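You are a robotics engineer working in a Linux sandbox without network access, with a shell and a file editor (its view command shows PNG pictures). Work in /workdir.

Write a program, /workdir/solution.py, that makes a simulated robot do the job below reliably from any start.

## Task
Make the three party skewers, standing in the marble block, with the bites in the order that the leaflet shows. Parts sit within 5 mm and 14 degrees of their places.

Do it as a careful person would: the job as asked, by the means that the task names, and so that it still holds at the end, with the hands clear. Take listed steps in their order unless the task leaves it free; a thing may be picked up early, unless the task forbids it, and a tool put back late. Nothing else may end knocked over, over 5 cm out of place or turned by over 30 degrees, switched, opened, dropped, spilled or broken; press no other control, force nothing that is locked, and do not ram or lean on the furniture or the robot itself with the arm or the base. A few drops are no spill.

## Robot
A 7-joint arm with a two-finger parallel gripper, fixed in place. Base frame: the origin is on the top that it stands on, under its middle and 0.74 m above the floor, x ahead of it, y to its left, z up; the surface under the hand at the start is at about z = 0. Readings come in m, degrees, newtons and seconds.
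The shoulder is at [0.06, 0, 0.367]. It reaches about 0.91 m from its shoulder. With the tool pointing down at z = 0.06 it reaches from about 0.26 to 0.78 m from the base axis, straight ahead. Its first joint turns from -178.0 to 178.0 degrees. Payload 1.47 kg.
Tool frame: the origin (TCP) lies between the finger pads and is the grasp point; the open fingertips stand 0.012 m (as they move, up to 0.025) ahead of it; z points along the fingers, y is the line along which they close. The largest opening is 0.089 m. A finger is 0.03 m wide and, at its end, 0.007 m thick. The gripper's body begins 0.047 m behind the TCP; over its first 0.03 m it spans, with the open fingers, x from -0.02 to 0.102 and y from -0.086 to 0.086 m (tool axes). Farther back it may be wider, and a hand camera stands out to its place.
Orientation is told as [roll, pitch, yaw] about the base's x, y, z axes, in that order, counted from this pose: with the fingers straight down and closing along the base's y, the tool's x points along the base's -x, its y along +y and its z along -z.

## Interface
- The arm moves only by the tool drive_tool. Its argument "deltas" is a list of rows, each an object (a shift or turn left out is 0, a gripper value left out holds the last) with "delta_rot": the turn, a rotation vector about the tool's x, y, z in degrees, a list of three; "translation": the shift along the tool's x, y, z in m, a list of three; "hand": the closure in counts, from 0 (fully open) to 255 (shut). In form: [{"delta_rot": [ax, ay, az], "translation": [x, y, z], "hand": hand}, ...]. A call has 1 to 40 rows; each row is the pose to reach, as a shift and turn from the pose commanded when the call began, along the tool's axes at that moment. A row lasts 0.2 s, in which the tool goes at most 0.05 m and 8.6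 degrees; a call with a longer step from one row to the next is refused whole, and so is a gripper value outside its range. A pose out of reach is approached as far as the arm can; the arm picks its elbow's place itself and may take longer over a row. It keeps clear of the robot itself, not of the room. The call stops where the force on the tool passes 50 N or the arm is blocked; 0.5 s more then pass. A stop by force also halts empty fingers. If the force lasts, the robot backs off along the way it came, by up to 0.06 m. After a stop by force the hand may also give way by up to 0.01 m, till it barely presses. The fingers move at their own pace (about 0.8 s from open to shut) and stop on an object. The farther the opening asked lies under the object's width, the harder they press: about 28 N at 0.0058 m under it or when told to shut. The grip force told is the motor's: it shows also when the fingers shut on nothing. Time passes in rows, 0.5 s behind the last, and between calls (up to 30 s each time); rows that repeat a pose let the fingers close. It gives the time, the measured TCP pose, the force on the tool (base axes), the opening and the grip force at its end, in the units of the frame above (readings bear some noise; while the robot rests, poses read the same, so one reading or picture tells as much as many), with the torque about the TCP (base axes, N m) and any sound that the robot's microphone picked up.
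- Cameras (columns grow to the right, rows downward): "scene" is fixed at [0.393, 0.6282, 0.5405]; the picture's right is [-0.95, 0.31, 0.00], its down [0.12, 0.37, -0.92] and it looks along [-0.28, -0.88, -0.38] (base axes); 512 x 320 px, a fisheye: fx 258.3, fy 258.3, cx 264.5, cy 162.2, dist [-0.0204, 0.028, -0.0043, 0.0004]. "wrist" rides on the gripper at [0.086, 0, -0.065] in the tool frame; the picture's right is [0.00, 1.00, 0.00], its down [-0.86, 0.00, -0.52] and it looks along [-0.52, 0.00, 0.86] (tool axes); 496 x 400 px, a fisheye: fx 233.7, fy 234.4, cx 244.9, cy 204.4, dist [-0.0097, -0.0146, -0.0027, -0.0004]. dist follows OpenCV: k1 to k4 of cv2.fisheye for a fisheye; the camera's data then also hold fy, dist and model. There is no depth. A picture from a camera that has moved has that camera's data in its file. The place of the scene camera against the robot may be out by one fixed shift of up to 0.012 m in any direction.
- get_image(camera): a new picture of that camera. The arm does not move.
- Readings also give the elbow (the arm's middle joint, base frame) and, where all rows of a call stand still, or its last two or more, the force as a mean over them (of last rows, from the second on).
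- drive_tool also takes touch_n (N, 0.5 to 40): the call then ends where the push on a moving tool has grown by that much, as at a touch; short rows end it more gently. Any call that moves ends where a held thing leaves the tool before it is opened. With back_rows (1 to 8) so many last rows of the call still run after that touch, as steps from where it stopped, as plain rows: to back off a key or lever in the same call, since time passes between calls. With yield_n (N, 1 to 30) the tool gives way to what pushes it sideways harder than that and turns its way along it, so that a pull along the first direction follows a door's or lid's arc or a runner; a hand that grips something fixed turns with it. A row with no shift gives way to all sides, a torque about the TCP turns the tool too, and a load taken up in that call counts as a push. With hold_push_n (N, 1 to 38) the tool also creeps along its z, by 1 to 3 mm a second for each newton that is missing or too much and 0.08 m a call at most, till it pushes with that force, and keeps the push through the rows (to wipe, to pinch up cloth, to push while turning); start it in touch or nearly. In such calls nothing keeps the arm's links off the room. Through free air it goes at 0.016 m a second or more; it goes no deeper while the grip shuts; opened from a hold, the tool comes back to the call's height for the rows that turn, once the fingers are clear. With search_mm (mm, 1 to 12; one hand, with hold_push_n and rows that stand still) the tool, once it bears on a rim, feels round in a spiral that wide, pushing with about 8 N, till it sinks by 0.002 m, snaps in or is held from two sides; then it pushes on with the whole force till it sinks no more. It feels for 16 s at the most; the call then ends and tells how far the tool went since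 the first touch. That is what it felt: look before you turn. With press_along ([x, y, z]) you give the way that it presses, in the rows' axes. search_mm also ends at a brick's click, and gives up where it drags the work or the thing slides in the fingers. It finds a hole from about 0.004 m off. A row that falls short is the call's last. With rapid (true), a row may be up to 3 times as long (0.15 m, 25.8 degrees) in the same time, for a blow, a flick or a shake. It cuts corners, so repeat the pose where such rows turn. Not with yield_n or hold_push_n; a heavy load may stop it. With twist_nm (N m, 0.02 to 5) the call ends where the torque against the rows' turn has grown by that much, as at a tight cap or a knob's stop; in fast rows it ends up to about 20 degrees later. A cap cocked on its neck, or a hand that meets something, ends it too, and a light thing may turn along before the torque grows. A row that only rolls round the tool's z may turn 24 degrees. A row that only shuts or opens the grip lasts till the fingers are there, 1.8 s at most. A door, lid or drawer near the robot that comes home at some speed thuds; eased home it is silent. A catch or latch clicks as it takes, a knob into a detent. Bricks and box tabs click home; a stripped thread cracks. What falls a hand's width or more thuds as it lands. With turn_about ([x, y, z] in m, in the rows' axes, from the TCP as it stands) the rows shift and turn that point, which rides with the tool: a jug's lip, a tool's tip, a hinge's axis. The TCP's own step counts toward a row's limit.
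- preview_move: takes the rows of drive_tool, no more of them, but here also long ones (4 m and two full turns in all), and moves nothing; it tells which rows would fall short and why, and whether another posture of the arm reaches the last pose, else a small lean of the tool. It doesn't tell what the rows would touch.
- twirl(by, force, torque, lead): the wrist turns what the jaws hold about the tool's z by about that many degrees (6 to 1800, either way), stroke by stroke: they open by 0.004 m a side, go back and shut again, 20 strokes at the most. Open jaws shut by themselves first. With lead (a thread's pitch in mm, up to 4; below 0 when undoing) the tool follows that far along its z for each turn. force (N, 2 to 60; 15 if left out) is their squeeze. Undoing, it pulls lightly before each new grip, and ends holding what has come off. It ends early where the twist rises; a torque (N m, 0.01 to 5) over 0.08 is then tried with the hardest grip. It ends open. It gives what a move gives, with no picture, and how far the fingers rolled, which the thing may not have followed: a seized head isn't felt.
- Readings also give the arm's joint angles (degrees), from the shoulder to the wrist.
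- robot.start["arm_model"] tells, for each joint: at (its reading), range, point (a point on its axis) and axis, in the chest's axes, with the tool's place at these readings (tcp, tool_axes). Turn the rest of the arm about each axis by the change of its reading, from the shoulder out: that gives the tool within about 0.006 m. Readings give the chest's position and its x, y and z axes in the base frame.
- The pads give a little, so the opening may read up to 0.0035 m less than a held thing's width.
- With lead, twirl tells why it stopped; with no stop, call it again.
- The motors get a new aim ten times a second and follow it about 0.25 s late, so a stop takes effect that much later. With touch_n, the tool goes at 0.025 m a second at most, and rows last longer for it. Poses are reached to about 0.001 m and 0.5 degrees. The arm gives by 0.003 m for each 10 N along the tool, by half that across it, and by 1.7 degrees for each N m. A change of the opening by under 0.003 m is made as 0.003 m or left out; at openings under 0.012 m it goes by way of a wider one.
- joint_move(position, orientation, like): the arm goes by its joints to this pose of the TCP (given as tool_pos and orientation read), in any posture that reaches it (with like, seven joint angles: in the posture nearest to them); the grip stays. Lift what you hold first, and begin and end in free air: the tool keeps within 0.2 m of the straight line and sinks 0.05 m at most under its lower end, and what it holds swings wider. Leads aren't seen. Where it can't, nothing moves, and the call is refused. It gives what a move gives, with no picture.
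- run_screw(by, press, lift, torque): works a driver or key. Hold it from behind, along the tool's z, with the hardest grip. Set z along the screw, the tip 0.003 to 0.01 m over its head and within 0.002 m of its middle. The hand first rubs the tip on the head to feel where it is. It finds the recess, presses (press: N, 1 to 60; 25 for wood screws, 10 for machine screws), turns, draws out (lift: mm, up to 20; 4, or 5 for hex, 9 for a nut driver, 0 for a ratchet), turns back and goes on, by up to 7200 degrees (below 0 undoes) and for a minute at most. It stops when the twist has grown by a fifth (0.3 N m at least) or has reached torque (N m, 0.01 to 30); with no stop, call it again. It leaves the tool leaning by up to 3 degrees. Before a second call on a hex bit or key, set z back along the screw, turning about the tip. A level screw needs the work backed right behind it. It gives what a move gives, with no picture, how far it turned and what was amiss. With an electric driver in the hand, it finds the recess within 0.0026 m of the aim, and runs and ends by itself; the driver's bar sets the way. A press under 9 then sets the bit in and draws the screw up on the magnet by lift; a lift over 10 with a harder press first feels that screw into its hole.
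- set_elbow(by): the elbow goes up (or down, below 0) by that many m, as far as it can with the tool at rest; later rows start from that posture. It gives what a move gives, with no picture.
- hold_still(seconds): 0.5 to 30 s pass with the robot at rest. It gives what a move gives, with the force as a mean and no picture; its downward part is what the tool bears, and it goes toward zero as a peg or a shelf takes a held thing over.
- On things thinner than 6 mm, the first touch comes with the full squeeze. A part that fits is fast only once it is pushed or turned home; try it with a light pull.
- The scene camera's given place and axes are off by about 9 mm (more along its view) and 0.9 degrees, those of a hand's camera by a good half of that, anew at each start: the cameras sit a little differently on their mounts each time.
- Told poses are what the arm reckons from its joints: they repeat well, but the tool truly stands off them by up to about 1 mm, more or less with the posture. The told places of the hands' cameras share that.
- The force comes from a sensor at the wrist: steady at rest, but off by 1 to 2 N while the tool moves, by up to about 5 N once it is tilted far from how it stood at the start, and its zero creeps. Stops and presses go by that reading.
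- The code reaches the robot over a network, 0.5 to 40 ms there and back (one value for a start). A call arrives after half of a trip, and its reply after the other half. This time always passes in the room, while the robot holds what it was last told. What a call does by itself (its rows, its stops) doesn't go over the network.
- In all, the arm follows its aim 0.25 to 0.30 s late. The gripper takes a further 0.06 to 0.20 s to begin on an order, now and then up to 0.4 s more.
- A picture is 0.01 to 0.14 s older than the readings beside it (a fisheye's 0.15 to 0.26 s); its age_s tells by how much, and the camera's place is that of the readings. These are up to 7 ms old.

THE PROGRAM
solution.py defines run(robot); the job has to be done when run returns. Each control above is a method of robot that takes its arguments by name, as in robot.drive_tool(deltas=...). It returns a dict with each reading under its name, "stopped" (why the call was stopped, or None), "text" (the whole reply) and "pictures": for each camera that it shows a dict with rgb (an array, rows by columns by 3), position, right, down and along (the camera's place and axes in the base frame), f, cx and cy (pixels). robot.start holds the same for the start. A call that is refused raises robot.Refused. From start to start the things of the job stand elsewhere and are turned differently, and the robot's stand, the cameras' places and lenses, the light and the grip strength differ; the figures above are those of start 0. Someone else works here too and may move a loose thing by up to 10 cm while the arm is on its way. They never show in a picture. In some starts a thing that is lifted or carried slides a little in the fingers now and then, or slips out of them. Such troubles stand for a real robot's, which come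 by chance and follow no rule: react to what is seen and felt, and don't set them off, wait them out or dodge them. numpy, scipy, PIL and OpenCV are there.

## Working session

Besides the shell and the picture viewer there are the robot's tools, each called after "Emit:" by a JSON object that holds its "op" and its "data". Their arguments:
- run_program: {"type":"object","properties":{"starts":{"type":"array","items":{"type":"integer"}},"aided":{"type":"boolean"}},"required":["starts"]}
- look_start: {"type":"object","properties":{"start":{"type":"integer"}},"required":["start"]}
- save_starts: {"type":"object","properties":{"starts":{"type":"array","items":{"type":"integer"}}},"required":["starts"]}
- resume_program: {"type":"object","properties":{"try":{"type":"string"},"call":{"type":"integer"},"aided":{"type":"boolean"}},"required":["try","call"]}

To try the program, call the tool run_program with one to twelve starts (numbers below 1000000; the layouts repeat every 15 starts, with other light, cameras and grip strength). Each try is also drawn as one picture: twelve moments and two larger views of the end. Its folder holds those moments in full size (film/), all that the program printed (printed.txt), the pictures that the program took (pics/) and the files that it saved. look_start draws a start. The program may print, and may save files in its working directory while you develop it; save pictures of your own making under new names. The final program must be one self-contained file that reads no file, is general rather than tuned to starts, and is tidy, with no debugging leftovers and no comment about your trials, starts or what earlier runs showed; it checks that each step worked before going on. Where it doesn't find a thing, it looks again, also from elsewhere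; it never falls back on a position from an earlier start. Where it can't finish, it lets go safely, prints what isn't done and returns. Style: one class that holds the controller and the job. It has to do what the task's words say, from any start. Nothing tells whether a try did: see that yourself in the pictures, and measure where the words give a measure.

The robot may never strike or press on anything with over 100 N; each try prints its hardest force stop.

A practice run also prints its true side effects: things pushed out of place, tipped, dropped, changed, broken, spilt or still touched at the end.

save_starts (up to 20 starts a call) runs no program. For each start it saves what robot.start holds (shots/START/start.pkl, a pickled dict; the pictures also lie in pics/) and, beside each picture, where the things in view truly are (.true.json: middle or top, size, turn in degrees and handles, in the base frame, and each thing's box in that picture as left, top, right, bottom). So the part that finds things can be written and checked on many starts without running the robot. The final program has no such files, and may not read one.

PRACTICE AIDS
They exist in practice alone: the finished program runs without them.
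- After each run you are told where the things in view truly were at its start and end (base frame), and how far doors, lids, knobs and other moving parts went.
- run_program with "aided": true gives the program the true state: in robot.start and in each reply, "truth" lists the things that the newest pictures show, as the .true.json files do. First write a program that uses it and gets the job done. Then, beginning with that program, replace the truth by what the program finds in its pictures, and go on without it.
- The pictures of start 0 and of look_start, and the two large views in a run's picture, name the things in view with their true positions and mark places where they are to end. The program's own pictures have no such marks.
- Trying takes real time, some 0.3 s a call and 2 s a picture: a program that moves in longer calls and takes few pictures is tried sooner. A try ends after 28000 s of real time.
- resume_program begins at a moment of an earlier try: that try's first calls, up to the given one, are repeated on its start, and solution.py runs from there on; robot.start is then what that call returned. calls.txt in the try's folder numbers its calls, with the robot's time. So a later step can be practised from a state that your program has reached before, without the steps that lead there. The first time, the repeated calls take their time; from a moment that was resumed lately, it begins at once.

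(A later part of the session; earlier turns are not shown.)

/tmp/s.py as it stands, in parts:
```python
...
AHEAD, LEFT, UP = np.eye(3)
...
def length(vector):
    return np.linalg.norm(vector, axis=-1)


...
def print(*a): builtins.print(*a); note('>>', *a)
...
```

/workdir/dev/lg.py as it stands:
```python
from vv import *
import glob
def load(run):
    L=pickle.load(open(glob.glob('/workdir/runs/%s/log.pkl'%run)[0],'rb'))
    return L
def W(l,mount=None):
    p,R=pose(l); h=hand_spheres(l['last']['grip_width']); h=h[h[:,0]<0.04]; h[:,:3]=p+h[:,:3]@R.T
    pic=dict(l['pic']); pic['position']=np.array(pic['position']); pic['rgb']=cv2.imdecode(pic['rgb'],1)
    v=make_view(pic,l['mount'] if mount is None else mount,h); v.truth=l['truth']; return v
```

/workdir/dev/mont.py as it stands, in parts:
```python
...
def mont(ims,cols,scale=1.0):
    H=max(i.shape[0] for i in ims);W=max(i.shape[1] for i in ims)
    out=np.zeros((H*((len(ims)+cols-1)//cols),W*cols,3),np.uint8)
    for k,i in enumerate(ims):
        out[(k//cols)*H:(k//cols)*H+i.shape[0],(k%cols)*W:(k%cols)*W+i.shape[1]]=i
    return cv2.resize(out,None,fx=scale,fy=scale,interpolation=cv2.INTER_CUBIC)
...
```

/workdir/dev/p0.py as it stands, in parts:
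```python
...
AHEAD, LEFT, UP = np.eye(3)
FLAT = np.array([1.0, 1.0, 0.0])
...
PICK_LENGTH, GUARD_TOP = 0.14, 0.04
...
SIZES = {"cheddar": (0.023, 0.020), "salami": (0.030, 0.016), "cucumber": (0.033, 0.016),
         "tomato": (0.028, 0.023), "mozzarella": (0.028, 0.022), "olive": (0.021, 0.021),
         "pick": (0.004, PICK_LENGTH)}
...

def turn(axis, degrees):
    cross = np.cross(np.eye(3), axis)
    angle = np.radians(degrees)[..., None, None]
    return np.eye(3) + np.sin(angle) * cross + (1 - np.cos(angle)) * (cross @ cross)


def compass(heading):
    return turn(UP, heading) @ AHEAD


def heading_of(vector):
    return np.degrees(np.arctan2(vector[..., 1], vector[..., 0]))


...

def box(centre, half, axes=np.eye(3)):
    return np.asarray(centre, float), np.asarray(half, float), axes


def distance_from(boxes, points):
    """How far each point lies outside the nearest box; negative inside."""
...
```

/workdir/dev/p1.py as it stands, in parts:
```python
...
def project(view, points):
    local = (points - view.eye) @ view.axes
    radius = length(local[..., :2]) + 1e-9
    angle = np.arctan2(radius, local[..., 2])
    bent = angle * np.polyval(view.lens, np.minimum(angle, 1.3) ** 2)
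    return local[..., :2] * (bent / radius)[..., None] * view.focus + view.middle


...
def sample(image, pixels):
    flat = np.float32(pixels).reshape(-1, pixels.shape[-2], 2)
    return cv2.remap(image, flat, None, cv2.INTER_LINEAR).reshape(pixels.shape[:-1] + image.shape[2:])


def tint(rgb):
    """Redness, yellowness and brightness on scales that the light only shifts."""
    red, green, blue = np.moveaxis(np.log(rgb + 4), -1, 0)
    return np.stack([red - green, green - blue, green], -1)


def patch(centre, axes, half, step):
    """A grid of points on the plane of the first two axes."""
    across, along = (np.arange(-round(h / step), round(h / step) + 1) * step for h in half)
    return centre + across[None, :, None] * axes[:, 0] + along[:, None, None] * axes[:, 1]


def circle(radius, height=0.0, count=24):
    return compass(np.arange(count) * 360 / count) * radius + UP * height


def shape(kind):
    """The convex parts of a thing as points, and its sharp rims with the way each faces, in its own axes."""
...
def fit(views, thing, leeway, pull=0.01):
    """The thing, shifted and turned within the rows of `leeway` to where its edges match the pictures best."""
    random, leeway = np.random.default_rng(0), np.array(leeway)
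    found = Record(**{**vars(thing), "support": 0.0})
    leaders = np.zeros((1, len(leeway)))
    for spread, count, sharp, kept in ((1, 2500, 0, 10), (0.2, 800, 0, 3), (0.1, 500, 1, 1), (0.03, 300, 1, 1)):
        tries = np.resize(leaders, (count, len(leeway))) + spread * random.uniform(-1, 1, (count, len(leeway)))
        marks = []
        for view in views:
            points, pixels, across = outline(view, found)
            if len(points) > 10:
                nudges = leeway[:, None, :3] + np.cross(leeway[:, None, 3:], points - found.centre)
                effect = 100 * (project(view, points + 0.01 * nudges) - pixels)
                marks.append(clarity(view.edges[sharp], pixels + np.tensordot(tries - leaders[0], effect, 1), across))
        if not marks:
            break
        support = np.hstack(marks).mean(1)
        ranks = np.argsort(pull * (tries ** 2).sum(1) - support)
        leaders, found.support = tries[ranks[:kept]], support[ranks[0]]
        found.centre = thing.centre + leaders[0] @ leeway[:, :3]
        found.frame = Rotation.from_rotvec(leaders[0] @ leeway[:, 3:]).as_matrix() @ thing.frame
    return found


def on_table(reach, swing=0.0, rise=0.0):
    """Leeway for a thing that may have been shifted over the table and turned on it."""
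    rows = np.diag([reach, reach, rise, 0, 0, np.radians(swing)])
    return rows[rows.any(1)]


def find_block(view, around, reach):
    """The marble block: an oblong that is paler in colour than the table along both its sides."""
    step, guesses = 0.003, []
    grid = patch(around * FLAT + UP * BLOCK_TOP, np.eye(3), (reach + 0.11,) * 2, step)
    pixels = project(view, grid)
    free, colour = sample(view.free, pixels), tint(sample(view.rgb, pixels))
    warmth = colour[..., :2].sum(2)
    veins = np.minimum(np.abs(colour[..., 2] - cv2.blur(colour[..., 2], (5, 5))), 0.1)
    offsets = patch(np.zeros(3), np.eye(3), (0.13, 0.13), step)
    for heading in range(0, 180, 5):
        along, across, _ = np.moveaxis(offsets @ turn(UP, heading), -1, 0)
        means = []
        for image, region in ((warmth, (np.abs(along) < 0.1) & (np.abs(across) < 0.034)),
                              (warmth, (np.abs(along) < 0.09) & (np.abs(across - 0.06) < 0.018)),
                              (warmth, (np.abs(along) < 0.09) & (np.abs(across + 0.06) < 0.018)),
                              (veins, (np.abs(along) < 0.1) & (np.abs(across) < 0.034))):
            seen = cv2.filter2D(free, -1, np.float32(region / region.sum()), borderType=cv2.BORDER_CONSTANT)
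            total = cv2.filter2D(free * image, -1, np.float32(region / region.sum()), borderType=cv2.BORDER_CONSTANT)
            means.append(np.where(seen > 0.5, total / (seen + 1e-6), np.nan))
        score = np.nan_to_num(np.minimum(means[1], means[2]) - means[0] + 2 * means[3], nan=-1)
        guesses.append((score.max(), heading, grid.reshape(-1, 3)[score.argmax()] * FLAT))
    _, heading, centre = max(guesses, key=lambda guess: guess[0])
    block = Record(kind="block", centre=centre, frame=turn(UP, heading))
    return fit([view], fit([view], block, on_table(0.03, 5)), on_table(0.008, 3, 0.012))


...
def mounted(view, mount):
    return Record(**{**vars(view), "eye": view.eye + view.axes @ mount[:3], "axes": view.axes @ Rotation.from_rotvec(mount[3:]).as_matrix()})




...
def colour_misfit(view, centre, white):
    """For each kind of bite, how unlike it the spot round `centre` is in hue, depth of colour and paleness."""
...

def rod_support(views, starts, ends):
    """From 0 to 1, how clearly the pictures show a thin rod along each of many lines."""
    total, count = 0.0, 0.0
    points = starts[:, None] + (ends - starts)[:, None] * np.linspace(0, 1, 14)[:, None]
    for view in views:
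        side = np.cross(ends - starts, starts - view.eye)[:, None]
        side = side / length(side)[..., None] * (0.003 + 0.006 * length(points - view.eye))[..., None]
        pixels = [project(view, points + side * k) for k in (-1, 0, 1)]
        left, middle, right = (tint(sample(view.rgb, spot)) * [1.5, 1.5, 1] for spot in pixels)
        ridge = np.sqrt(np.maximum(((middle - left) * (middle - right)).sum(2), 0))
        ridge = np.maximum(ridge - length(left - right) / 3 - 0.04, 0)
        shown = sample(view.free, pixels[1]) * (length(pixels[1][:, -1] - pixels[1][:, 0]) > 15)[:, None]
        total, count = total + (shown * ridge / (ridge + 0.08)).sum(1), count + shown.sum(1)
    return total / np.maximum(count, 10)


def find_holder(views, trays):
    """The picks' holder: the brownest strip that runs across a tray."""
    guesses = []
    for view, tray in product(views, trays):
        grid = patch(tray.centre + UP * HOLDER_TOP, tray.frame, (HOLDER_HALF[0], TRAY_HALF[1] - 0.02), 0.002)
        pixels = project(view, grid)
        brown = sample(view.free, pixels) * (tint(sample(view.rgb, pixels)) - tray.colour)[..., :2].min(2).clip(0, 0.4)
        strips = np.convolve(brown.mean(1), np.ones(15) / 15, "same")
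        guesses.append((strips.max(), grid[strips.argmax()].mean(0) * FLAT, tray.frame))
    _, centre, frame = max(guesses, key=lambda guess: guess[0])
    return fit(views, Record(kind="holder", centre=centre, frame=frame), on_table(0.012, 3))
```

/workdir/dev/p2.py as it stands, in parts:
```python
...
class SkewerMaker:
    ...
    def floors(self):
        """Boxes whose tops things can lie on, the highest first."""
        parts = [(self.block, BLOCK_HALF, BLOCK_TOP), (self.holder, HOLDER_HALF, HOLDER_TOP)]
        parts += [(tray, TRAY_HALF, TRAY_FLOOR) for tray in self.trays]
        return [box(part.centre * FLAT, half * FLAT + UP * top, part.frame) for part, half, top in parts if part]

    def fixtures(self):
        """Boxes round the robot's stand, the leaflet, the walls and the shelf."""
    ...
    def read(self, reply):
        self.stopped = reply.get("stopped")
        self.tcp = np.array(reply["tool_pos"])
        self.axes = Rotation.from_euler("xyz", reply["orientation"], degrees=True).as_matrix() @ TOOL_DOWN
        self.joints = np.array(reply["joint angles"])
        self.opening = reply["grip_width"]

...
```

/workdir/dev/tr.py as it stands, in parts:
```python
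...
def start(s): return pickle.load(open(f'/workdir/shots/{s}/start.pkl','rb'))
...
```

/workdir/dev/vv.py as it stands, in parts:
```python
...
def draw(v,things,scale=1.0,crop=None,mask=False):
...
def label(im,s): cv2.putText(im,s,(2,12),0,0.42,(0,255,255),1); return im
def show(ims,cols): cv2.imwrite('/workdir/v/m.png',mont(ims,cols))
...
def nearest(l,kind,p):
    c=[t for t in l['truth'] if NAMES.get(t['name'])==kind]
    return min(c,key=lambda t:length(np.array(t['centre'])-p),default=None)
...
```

```bash
cd /workdir/dev; python - <<'E'
from lg import *
L=load('021_start211')
for i in (1,78,79): print(i,{k:v for k,v in L[i]['last'].items() if k in('tool_pos','orientation','grip_width','gripper_force','elbow')})
a=cv2.imread('/workdir/runs/022_start211/pics/000_scene.png'); b=cv2.imread('/workdir/runs/021_start211/film/00_0s.png'); print(a.shape,b.shape)
ims=[cv2.resize(x,(640,400)) for x in (a,b)]+[cv2.resize(draw(W(L[i]),[]),(640,400)) for i in (1,78)]
show(ims,2)
E
sed -n 326,334p ../runs/021_start211/calls.txt
python - <<'E'
import pickle,glob,numpy as np
for f in sorted(glob.glob('/workdir/shots/*/start.pkl'),key=lambda f:int(f.split('/')[-2])):
    s=pickle.load(open(f,'rb')); J=np.array(s['joint angles'])
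    if abs(J[2])>12 or abs(J[4])>15: print(f.split('/')[-2],s['tool_pos'],J)
print(len(glob.glob('/workdir/shots/*/start.pkl')))
E
for d in ../runs/021*; do head -1 $d/out.txt; done
```

```text
1 {'tool_pos': [0.4399, -0.1422, 0.4503], 'orientation': [0.6, -6.4, 9.6], 'grip_width': 0.0887, 'gripper_force': 0.1, 'elbow': [0.077, 0.1079, 0.6439]}
78 {'tool_pos': [0.2094, 0.1211, 0.035], 'orientation': [0.1, -30.1, -150.0], 'grip_width': 0.0472, 'gripper_force': 0.2, 'elbow': [0.182, 0.088, 0.6241]}
79 {'tool_pos': [0.2019, 0.118, 0.2238], 'orientation': [0.0, 20.1, 0.1], 'grip_width': 0.0472, 'gripper_force': 0.1, 'elbow': [-0.054, -0.066, 0.6339]}
(320, 512, 3) (400, 640, 3)
326 468.3 s drive_tool
327 469.4 s hold_still
328 469.4 s get_image
329 470.8 s drive_tool
330 471.7 s drive_tool
331 473.3 s drive_tool
332 477.2 s joint_move
333 478.3 s hold_still
334 478.3 s get_image
5 [0.4259, 0.1044, 0.3565] [  73.4  -29.4  -48.7  129.5  -22.7   72.4 -144. ]
7 [0.4526, -0.0982, 0.2759] [-103.3  -54.5   73.9  130.9   53.2   78.   124.6]
11 [0.3714, 0.1413, 0.2899] [  57.4  -26.3  -30.8  145.   -15.4   59.  -142.6]
16 [0.4551, -0.0872, 0.2859] [-101.5  -54.6   72.5  130.    52.3   79.3  126.4]
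17 [0.4504, -0.1067, 0.3526] [-102.5  -50.2   65.2  123.1   44.4   85.6  127.2]
19 [0.455, 0.2791, 0.2872] [  18.7    5.2   17.   117.8   -1.8   57.3 -143.4]
20 [0.3693, 0.1286, 0.2494] [  67.   -27.1  -43.5  149.6  -23.3   53.3 -138.8]
24 [0.3822, 0.1742, 0.3491] [  57.6  -23.4  -25.6  133.9  -10.7   67.7 -142.2]
25 [0.4352, -0.1573, 0.3086] [-49.6 -11.9  25.6 131.5   5.9  59.4 152.5]
27 [0.4472, -0.1199, 0.3206] [-105.6  -52.9   68.5  126.5   48.5   82.9  123.3]
29 [0.3643, 0.1296, 0.2672] [  57.6  -27.3  -33.2  149.2  -17.8   55.4 -142.1]
31 [0.438, -0.2961, 0.2938] [-25.    4.1 -13.4 117.9   1.1  58.2 141.1]
32 [0.4623, 0.0186, 0.2746] [  81.3  -33.   -71.8  133.7  -35.6   62.9 -149.2]
33 [0.4494, -0.1105, 0.3472] [-102.8  -50.2   65.7  123.8   44.7   84.7  126.7]
34 [0.4018, 0.2119, 0.3389] [  57.1  -14.4  -23.3  128.8   -6.2   64.8 -142.9]
35 [0.4402, -0.1437, 0.3462] [-107.5  -49.4   66.1  123.7   44.2   84.   122.3]
36 [0.534, 0.0133, 0.2536] [ -74.6   42.6   88.3  119.4  -47.    67.7 -144.8]
39 [0.391, 0.1102, 0.3573] [  71.7  -36.1  -43.4  134.7  -24.9   74.6 -138.5]
40 [0.4247, 0.0337, 0.3452] [  82.3  -50.6  -58.5  131.4  -41.6   83.1 -137.7]
41 [0.5067, -0.017, 0.342] [ -89.5   40.4  104.8  117.1  -39.8   78.4 -150.9]
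44 [0.4563, 0.0718, 0.2639] [  87.7  -28.9  -72.5  134.9  -32.4   59.  -144.3]
49 [0.3894, 0.1297, 0.3567] [  69.4  -31.8  -39.8  134.1  -20.9   72.7 -139.3]
51 [0.4041, 0.1824, 0.3262] [  73.3  -20.5  -41.2  132.4  -15.    64.2 -139.5]
52 [0.398, -0.2353, 0.3194] [-49.5 -10.7  14.  129.4   2.9  61.1 142.7]
54 [0.4404, 0.0275, 0.3123] [  75.2  -37.3  -61.2  133.8  -34.4   70.1 -147. ]
55
  look 0 find_kit call 2 t 1.0 J [  53.  -11.  -22.  128.   -4.   62. -147.]
  look 0 find_kit call 2 t 1.0 J [  39.    1.    6.  112.   -0.   67. -135.]
  look 0 find_kit call 2 t 1.0 J [-49. -11.  26. 133.   6.  57. 154.]
  look 0 find_kit call 2 t 1.0 J [  15.    3.   14.  123.   -1.   54. -150.]
  look 0 find_kit call 2 t 1.0 J [  61.  -29.  -34.  146.  -18.   60. -140.]
  look 0 find_kit call 2 t 1.0 J [-61. -21.  29. 140.  12.  59. 140.]
  look 0 find_kit call 2 t 1.0 J [-28.   2. -10. 114.   0.  63. 142.]
  look 0 find_kit call 2 t 1.0 J [-97.  -5.   2. 134.   0.  50.  85.]
  look 0 find_kit call 2 t 1.0 J [ 91.  -7.   6. 137.   1.  50. -84.]
  look 0 find_kit call 2 t 1.0 J [-106.  -53.   72.  130.   51.   79.  122.]
  look 0 find_kit call 2 t 1.0 J [  69.  -17.    6.  129.    2.   68. -106.]
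  look 0 find_kit call 2 t 1.0 J [-98. -54.  75. 132.  53.  77. 129.]
```

View /workdir/v/m.png

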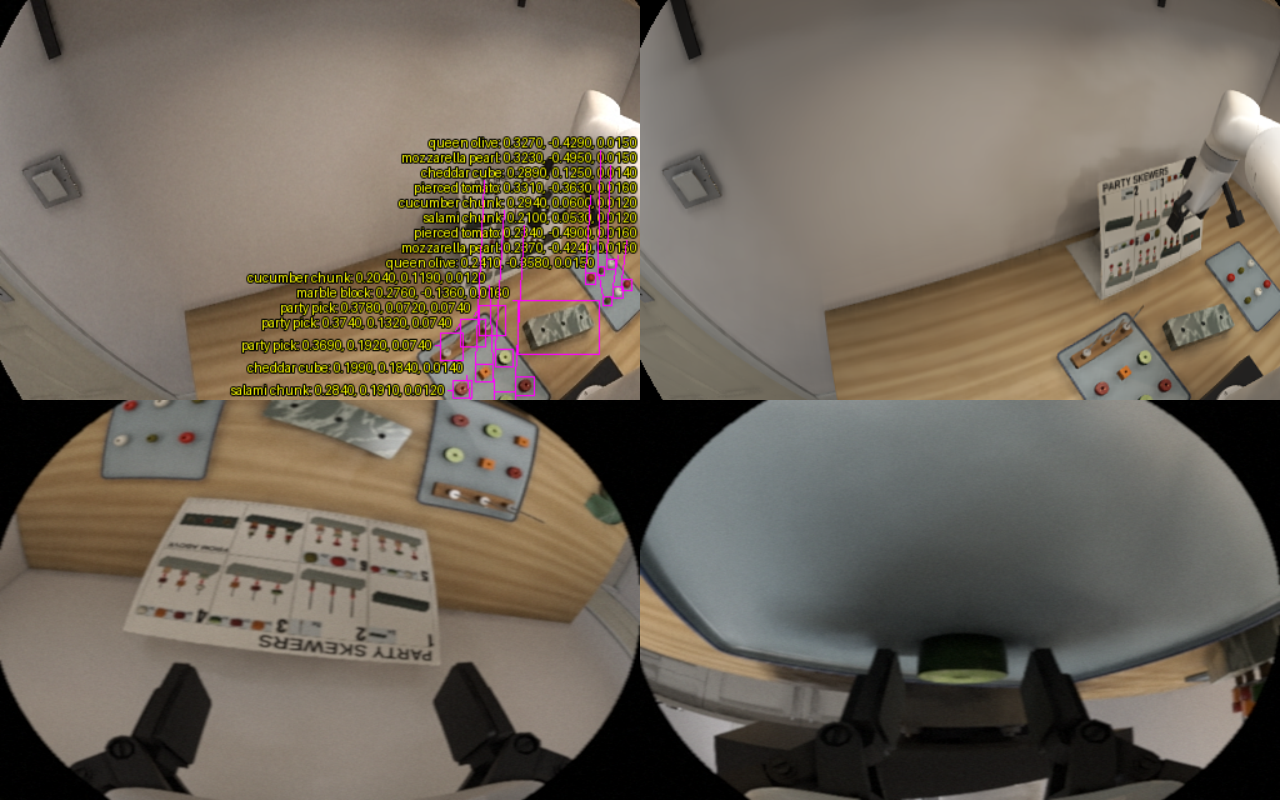

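```bash
cd /workdir/dev; cat > t_x.py <<'E'
from lg import *
L=load('021_start202'); c=np.array([0.174,0.146,0.014]); ims=[]
for i,l in enumerate(L):
    if l['white'] is None or l['tag'] not in('take_stock','search','take'): continue
    v=W(l); p=project(v,c)
    if sample(v.free,p[None,None])[0,0]<.5 or length(c-v.eye)>1.6*v.eye[2] or (c-v.eye)@v.axes[:,2]<0: continue
    m=colour_misfit(v,c+UP*0.005,l['white'])
    f={k:fit([v],Record(kind=k,centre=c,frame=np.eye(3)),on_table(0.008,45*(k=='cheddar'))) for k in('cheddar','tomato')}
    print(i,l['tag'],'d %.2f'%length(c-v.eye),{k:(round(float(m[k]),1),round(float(f[k].support),2)) for k in f})
    ims.append(label(draw(v,[f['cheddar']],2.5,80),str(i)))
    if len(ims)==8: break
L=load('021_start208'); k=[i for i,l in enumerate(L) if l['tag']=='search']; print(k)
top=mont(ims,8); v=W(L[k[0]+1]); bot=np.hstack([draw(W(L[j]),[],1.6)[:560,:800] for j in (k[0],k[0]+1)])
w=max(top.shape[1],bot.shape[1]); pad=lambda x:np.pad(x,((0,0),(0,w-x.shape[1]),(0,0)))
cv2.imwrite('/workdir/v/m.png',np.vstack([pad(top),pad(bot)]))
E
python t_x.py; grep -A8 "left the tool" ../runs/021_start208/out.txt | cut -c1-170
```

```text
10 take_stock d 0.31 {'cheddar': (1.9, 0.17), 'tomato': (2.4, 0.61)}
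12 search d 0.45 {'cheddar': (3.8, 0.62), 'tomato': (5.0, 0.55)}
13 search d 0.47 {'cheddar': (3.5, 0.76), 'tomato': (4.7, 0.59)}
14 search d 0.48 {'cheddar': (3.0, 0.49), 'tomato': (4.2, 0.58)}
15 search d 0.30 {'cheddar': (0.6, 0.77), 'tomato': (2.4, 0.64)}
17 search d 0.38 {'cheddar': (1.2, 0.7), 'tomato': (2.8, 0.64)}
20 search d 0.36 {'cheddar': (7.8, 0.18), 'tomato': (7.3, 0.23)}
26 take d 0.32 {'cheddar': (1.7, 0.82), 'tomato': (3.2, 0.59)}
[75]
   !! 324 419.1 the held thing left the tool; the commanded pose is now the  ['heard: thud'] [0.2709, 0.4185, 0.2325] [0.7, -0.6, 2.8] 0.0289 0.0
>> Setback: the cucumber is not in the fingers
  look 75 search call 328 t 422.7 J [  54.   14.    3.  116.   18.   62. -133.]
    new cucumber [0.2578 0.4845 0.008 ] like 0.61 err [-0.2  1.5  0. ]
  look 76 take call 332 t 426.9 J [  60.   48.    1.   82.   12.   72. -155.]
    fit confirm cucumber 1 sup 0.80 shift [ 1.2 -0.6  0. ] err [1.  0.9 0. ] 0
    fit confirm cucumber 1 sup 0.80 shift [-0. -0.  0.] err [1.  0.9 0. ] 0
  plan cucumber [0.259  0.4839 0.008 ] None
>> Setback: the cucumber cannot be reached
```

View /workdir/v/m.png

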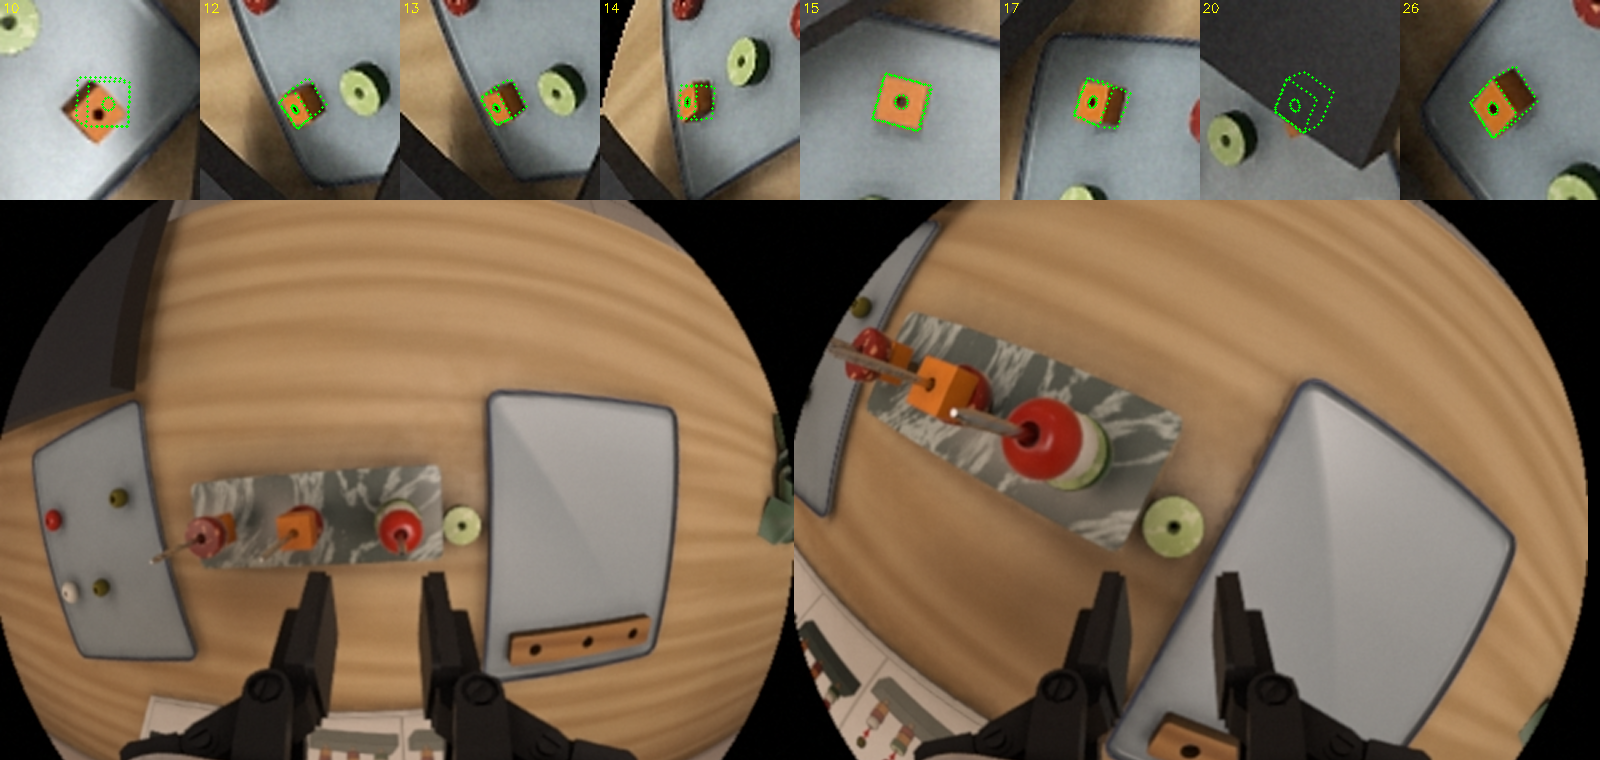

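```bash
cd /workdir/dev; cp p0.py p1.py p2.py p3.py old/; python - <<'E'
s=open('p1.py').read()
s=s.replace('''def find_block(view, around, reach):''','''def any_way(thing, reach):
    """Leeway for a thing that may have been shifted and tilted in any direction."""
    tilts = thing.frame.T[:2] * reach / (0.07 if thing.kind == "pick" else 0.02)
    return np.block([[np.eye(3) * reach, np.zeros((3, 3))], [np.zeros((2, 3)), tilts]])


def find_block(view, around, reach):''')
old=s[s.index('def rod_support'):s.index('def find_holder')]
new='''def bore_shade(views, bite, bores):
    """For many directions of a bite's bore, how much darker its mouth looks in the pictures than the food round it."""
    frames, shade = leaning(bores), 0.0
    for view in views:
        facing = bores @ (view.eye - bite.centre) / length(view.eye - bite.centre)
        mouths = bite.centre + bores * np.sign(facing)[:, None] * SIZES[bite.kind][1] / 2
        inner, outer = (project(view, mouths[:, None] + circle(radius, count=12) @ frames.swapaxes(1, 2)) for radius in (0.0015, 0.006))
        dark, light = (np.log(sample(view.rgb, ring)[..., :2].max(2) + 4) for ring in (inner, outer))
        weight = np.clip(np.abs(facing) / 0.3 - 1, 0, 1) * sample(view.free, inner).min(1)
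        shade = shade + weight * np.tanh(2 * (np.percentile(light, 30, axis=1) - dark.mean(1)))
    return shade


def find_attitude(views, bite):
    """A bite that may have tipped over, with the attitude that pictures from several sides show."""
    for reach in (0.008, 0.003):
        bite = fit(views, bite, on_table(reach, 0, reach))
    bores = np.concatenate([turn(UP, np.arange(0, 360, 8)) @ turn(LEFT, lean) @ UP for lean in range(2, 100, 8)])
    shades, guesses = bore_shade(views, bite, bores), []
    for _ in range(3):
        bore = bores[shades.argmax()]
        shades[np.abs(bores @ bore) > 0.9] = -np.inf
        guess = Record(**{**vars(bite), "frame": leaning(bore)})
        for reach in (0.004, 0.002):
            guess = fit(views, guess, any_way(guess, reach))
        guess.shade = bore_shade(views, guess, guess.frame[None, :, 2])[0]
        guesses.append(guess)
    return max(guesses, key=lambda guess: guess.support + 0.2 * guess.shade)


'''
s=s.replace(old,new); open('p1.py','w').write(s)
s=open('p0.py').read()
s=s.replace('''def box(centre''','''def leaning(axis):
    """The axes of a thing whose own z lies along `axis` and whose y is level."""
    return turn(UP, heading_of(axis)) @ turn(LEFT, np.degrees(np.arccos(np.clip(axis[..., 2], -1, 1))))


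def box(centre''')
open('p0.py','w').write(s)
E
cat > t_att.py <<'E'
from lg import *
from itertools import groupby
ims=[]
for run in ('019_start1','019_start7','019_start13'):
    L=[l for l in load(run) if l['tag']=='close' and l['kind']!='pick']
    for at,G in groupby(L,key=lambda l:tuple(l['at'])):
        G=list(G); kind=G[0]['kind']; t=nearest(G[0],kind,np.array(at))
        if t is None: continue
        vs=[W(l) for l in G]; th=Record(kind=kind,centre=np.array(at)+[0.002,-0.002,0.002],frame=np.eye(3))
        t0=time.time(); f=find_attitude(vs,th); u=fit(vs[:1],Record(kind=kind,centre=np.array(at),frame=np.eye(3)),on_table(0.006))
        z=f.frame[:,2]; print(run,kind,len(vs),'true',t['tilt'],t['yaw'],'got %.0f %.0f'%(np.degrees(np.arccos(z[2])),heading_of(z)),'err',(f.centre-at)*1000,'sup %.2f shade %.2f | up sup %.2f shade %.2f'%(f.support,f.shade,u.support,bore_shade(vs[:1],u,UP[None])[0]),'%.1fs'%(time.time()-t0))
        if t['tilt'] not in(0,180): ims+=[draw(v,[f],3,56) for v in vs]
show(ims,9)
E
python t_att.py
```

```text
019_start1 mozzarella 3 true 51 -175.0 got 52 76 err [ 0.12  0.2  -0.48] sup 0.55 shade 1.44 | up sup 0.51 shade -0.29 0.2s
019_start1 olive 3 true 81 -147.0 got 83 -57 err [ 1.1  -0.13 -0.76] sup 0.73 shade 0.95 | up sup 0.52 shade -0.49 0.3s
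019_start1 tomato 3 true 77 118.0 got 99 -1 err [ 0.94 -0.55  0.23] sup 0.81 shade 0.20 | up sup 0.67 shade -0.20 0.2s
019_start1 tomato 3 true 0 -94.0 got 1 -54 err [ 0.64 -0.42 -0.69] sup 0.83 shade 2.91 | up sup 0.84 shade 0.96 0.3s
019_start1 mozzarella 3 true 129 48.0 got 49 79 err [0.65 0.13 0.05] sup 0.64 shade 1.74 | up sup 0.63 shade -0.26 0.2s
019_start1 cucumber 2 true 0 -135.0 got 1 160 err [ 1.01 -0.5  -0.48] sup 0.71 shade 1.97 | up sup 0.74 shade 0.98 0.3s
019_start1 salami 1 true 90 13.0 got 56 -79 err [-0.43  2.2  -0.09] sup 0.42 shade -0.16 | up sup 0.39 shade -0.27 0.1s
019_start1 salami 1 true 180 -64.0 got 10 86 err [ 1.89 -1.32 -5.28] sup 0.79 shade 0.70 | up sup 0.78 shade 0.62 0.1s
019_start7 olive 2 true 0 -72.0 got 0 -73 err [-0.4  -0.94 -1.16] sup 0.71 shade 1.96 | up sup 0.75 shade 0.99 0.2s
019_start7 tomato 3 true 131 -69.0 got 48 34 err [-0.42 -0.88 -0.55] sup 0.70 shade 0.73 | up sup 0.64 shade -0.33 0.2s
019_start7 mozzarella 3 true 77 139.0 got 74 15 err [-1.17 -0.69 -0.  ] sup 0.38 shade 0.66 | up sup 0.41 shade -0.18 0.2s
019_start13 tomato 3 true 103 80.0 got 81 -14 err [-1.35  0.47  0.43] sup 0.59 shade 0.26 | up sup 0.52 shade -0.30 0.2s
019_start13 mozzarella 2 true 77 -88.0 got 97 154 err [-0.52  1.41  1.59] sup 0.54 shade 0.76 | up sup 0.40 shade -0.21 0.2s
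019_start13 olive 1 true 81 98.0 got 44 79 err [-0.92  0.66  1.87] sup 0.65 shade 0.26 | up sup 0.59 shade -0.38 0.1s
019_start13 olive 3 true 0 -120.0 got 2 -98 err [-0.68  1.45 -0.92] sup 0.78 shade 2.93 | up sup 0.77 shade 0.95 0.2s
019_start13 mozzarella 2 true 0 -27.0 got 3 5 err [-1.08  0.93 -0.23] sup 0.65 shade 1.91 | up sup 0.65 shade 0.97 0.2s
019_start13 cucumber 3 true 180 -121.0 got 2 172 err [-0.34  0.7  -0.2 ] sup 0.75 shade 2.92 | up sup 0.76 shade 0.97 0.3s
019_start13 salami 3 true 0 -142.0 got 2 39 err [-0.6  -0.24 -0.66] sup 0.65 shade 2.80 | up sup 0.70 shade 0.90 0.3s
```

View /workdir/v/m.png

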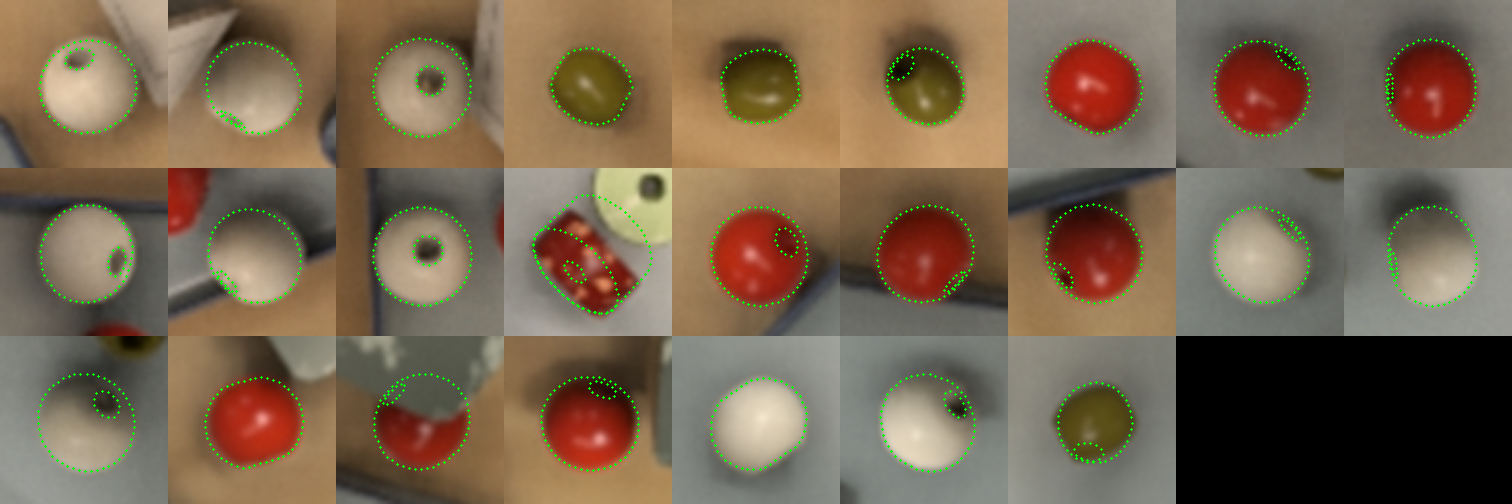

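```bash
cd /workdir/dev; python - <<'E'
s=open('p1.py').read()
s=s.replace('''    shades, guesses = bore_shade(views, bite, bores), []
    for _ in range(3):
        bore = bores[shades.argmax()]
        shades[np.abs(bores @ bore) > 0.9] = -np.inf
        guess = Record(**{**vars(bite), "frame": leaning(bore)})
''','''    shades, frames, guesses = bore_shade(views, bite, bores), [bite.frame], []
    for _ in range(3):
        frames.append(leaning(bores[shades.argmax()]))
        shades[np.abs(bores @ frames[-1][:, 2]) > 0.9] = -np.inf
    for frame in frames:
        guess = altered(bite, frame=frame)
''')
s=s.replace('''def find_holder(''','''def ridge(left, middle, right):
    """From 0 to 1, how much a colour stands out from those on both sides of it."""
    left, right = (middle - left) * np.float32([1.5, 1.5, 1]), (middle - right) * np.float32([1.5, 1.5, 1])
    strength = np.maximum(np.sqrt(np.maximum((left * right).sum(-1), 0)) - length(left - right) / 4 - 0.03, 0)
    return strength / (strength + 0.08)


def find_streaks(view, grid, screens):
    """Thin straight streaks of about a pick's length over a square grid, each as its middle and direction."""
    pixels, size, streaks = project(view, grid), len(grid), []
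    hidden = distance_from(screens, grid[::6, ::6] + (view.eye - grid[::6, ::6]) * np.linspace(0, 0.6, 12)[:, None, None, None]).min(0) < 0.004
    flat = np.dstack([tint(sample(view.rgb, pixels)), sample(view.free, pixels) * cv2.resize(np.float32(~hidden), (size, size))])
    for heading in range(0, 180, 4):
        spin = cv2.getRotationMatrix2D((size // 2, size // 2), heading, 1)
        turned = cv2.blur(cv2.warpAffine(flat, spin, (size, size)), (7, 1))
        sides = [np.roll(turned, shift, 0) for shift in (-4, 0, 4)]
        line = cv2.blur(ridge(*(side[..., :3] for side in sides)) * sides[0][..., 3] * sides[2][..., 3], (45, 1))
        line -= 0.7 * cv2.dilate(np.maximum(np.roll(line, 80, 1), np.roll(line, -80, 1)), np.ones((5, 1)))
        for row, column in np.argwhere((line > 0.15) & (line == cv2.dilate(line, np.ones((15, 41))))):
            offset = np.array([column - size // 2, row - size // 2, 0]) * length(grid[0, 1] - grid[0, 0])
            streaks.append((line[row, column], grid[size // 2, size // 2] + turn(UP, heading) @ offset, compass(heading)))
    kept = []
    for _, middle, along in sorted(streaks, key=lambda streak: -streak[0]):
        if len(kept) < 12 and all(length(middle - other) > 0.02 for other, _ in kept):
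            kept.append((middle, along))
    return kept


def pick_support(views, feet, rods):
    """For many picks, given by their handles' ends and directions, how clearly the pictures show rod and handle."""
    marks = []
    for start, end, radius in ((0.05, 0.135, 0.002), (0.006, 0.032, 0.006)):
        points = feet[:, None] + rods[:, None] * np.linspace(start, end, 10)[:, None]
        total, count = 0.0, 0.0
        for view in views:
            side = np.cross(rods, feet - view.eye)[:, None]
            across = length(side) / length(points - view.eye)
            side = side / length(side)[..., None] * (radius + 0.01 * length(points - view.eye))[..., None]
            pixels = [project(view, points + side * k) for k in (-1, 0, 1)]
            shown = sample(view.free, pixels[1]) * (across > 0.25)
            total = total + (shown * ridge(*(tint(sample(view.rgb, spot)) for spot in pixels))).sum(1)
            count = count + shown.sum(1)
        marks.append(total / np.maximum(count, 15))
    return marks[0] * (marks[1] + 0.15)


def floor_height(floors, points):
    """How high the top lies that a thing at each of these points would rest on."""
    return np.max([np.zeros(points.shape[:-1])] + [floor[1][2] * (distance_from([floor], points * FLAT) <= 0) for floor in floors], 0)


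def find_pick(views, around, floors, screens):
    """The likeliest pick that stands, leans or lies round a place, clear of the screens."""
    feet = patch(around * FLAT, np.eye(3), (0.2, 0.2), 0.0025).reshape(-1, 3)
    groups = [(feet + UP * floor_height(floors, feet)[:, None], np.tile(UP, (len(feet), 1)))]
    for view in views:
        for middle, along in find_streaks(view, patch(around * FLAT + UP * 0.012, np.eye(3), (0.27, 0.27), 0.0015), screens):
            sights = middle + along * np.arange(-0.13, 0.13, 0.004)[:, None] - view.eye
            feet = view.eye + sights * ((floor_height(floors, view.eye + sights) + 0.006 - view.eye[2]) / sights[:, 2])[:, None]
            upward = np.cross(along, np.cross(view.eye - middle, along))
            rises = np.sin(np.radians([-5, 0, 5, 11, 18, 26, 34, 43]))[:, None] * upward / upward[2]
            rods = np.concatenate([rises + way * along * np.sqrt(np.maximum(1 - length(rises) ** 2, 0))[:, None] for way in (1, -1)])
            groups.append((np.repeat(feet, len(rods), 0), np.tile(rods / length(rods)[:, None], (len(feet), 1))))
    guesses = []
    for feet, rods in groups:
        centres = feet + rods * PICK_LENGTH / 2
        marks = pick_support(views, feet, rods) * (distance_from(screens, centres) > 0.006)
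        best = marks.argmax()
        guesses.append(Record(kind="pick", centre=centres[best], frame=leaning(rods[best]), likeness=marks[best]))
    guesses = sorted(guesses, key=lambda pick: -pick.likeness)[:4]
    guesses = [fit(views, pick, any_way(pick, 0.005)) for pick in guesses]
    return max(guesses, key=lambda pick: pick.support + pick.likeness)


def find_holder(''')
s=s.replace('Record(**{**vars(thing), "support": 0.0})','altered(thing, support=0.0)')
s=s.replace('''Record(**{**vars(view), "eye": view.eye + view.axes @ mount[:3], "axes": view.axes @ Rotation.from_rotvec(mount[3:]).as_matrix()})''','''altered(view, eye=view.eye + view.axes @ mount[:3], axes=view.axes @ Rotation.from_rotvec(mount[3:]).as_matrix())''')
open('p1.py','w').write(s)
s=open('p0.py').read()
s=s.replace('''def turn(axis''','''def altered(record, **changes):
    return Record(**{**vars(record), **changes})


def turn(axis''')
open('p0.py','w').write(s)
E
cat >> lg.py <<'E'
exec(open('/workdir/dev/p2.py').read()+open('/workdir/dev/p3.py').read())
_ST=pickle.load(open('/workdir/shots/0/start.pkl','rb'))
def maker(l):
    m=SkewerMaker(Record(start=_ST))
    for k in('mount','white','block','leaflet','holder','trays','skewers'): setattr(m,k,l[k])
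    m.loose=list(l['loose']); m.read(l['last']); return m
E
cat > t_fp.py <<'E'
from lg import *
ims=[]
for run in ('019_start1','019_start7'):
    L=load(run); seen=[]
    for i,l in enumerate(L):
        if l['tag']=='wide' and l['kind']=='pick':
            G=[l]+[x for x in L[i+1:i+4] if x['tag']=='close' and x['kind']=='pick' and np.allclose(x['at'],L[i+1]['at'])]
            at=L[i+1]['at']; m=maker(l); vs=[W(x) for x in (G[0],G[-1])]
            screens=m.fixtures()+[box(t.centre,[.01,.01,.07]) for t in m.loose if t.kind=='pick']
            for rep in range(2):
                t0=time.time(); f=find_pick(vs,at+[0.04,0.03,0],m.floors(),screens); t=nearest(l,'pick',f.centre); z=f.frame[:,2]
                print(run,i,len(G),'true',t['tilt'],'got %.0f'%np.degrees(np.arccos(z[2])),'err',(f.centre-t['centre'])*1000,'sup %.2f like %.2f'%(f.support,f.likeness),'%.1fs'%(time.time()-t0))
                if rep==0: ims+=[draw(v,[f],1.3,200) for v in vs]
                screens+= [box(f.centre,[.012,.012,.08],f.frame)]
show(ims,6)
E
python t_fp.py
```

```text
019_start1 14 4 true 85 got 86 err [ 0.17 -0.58  0.42] sup 0.50 like 0.71 2.6s
019_start1 14 4 true 0 got 95 err [-139.21  100.16  -70.03] sup 0.64 like 0.55 2.4s
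019_start1 21 2 true 0 got 94 err [-137.59   41.76  -70.18] sup 0.59 like 0.86 2.7s
019_start1 21 2 true 0 got 94 err [-95.59  68.45 -98.31] sup 0.54 like 0.81 2.7s
019_start1 26 2 true 0 got 94 err [ 87.09  12.62 -71.13] sup 0.57 like 0.88 2.7s
019_start1 26 2 true 0 got 93 err [-98.41  67.9  -95.82] sup 0.53 like 0.58 2.7s
019_start7 28 4 true 85 got 84 err [-5.46 -6.1  -0.7 ] sup 0.48 like 0.62 2.6s
019_start7 28 4 true 85 got 90 err [-142.67  -54.54   -7.84] sup 0.43 like 0.46 2.6s
019_start7 35 4 true 85 got 83 err [-0.1  -1.33 -0.65] sup 0.52 like 0.81 2.7s
019_start7 35 4 true 61 got 96 err [-20.91  57.29 -37.41] sup 0.48 like 0.72 2.6s
019_start7 42 2 true 61 got 56 err [ -2.47 -10.39   6.79] sup 0.47 like 0.79 2.8s
019_start7 42 2 true 0 got 95 err [-187.73   11.49  -97.73] sup 0.51 like 0.71 2.8s
```

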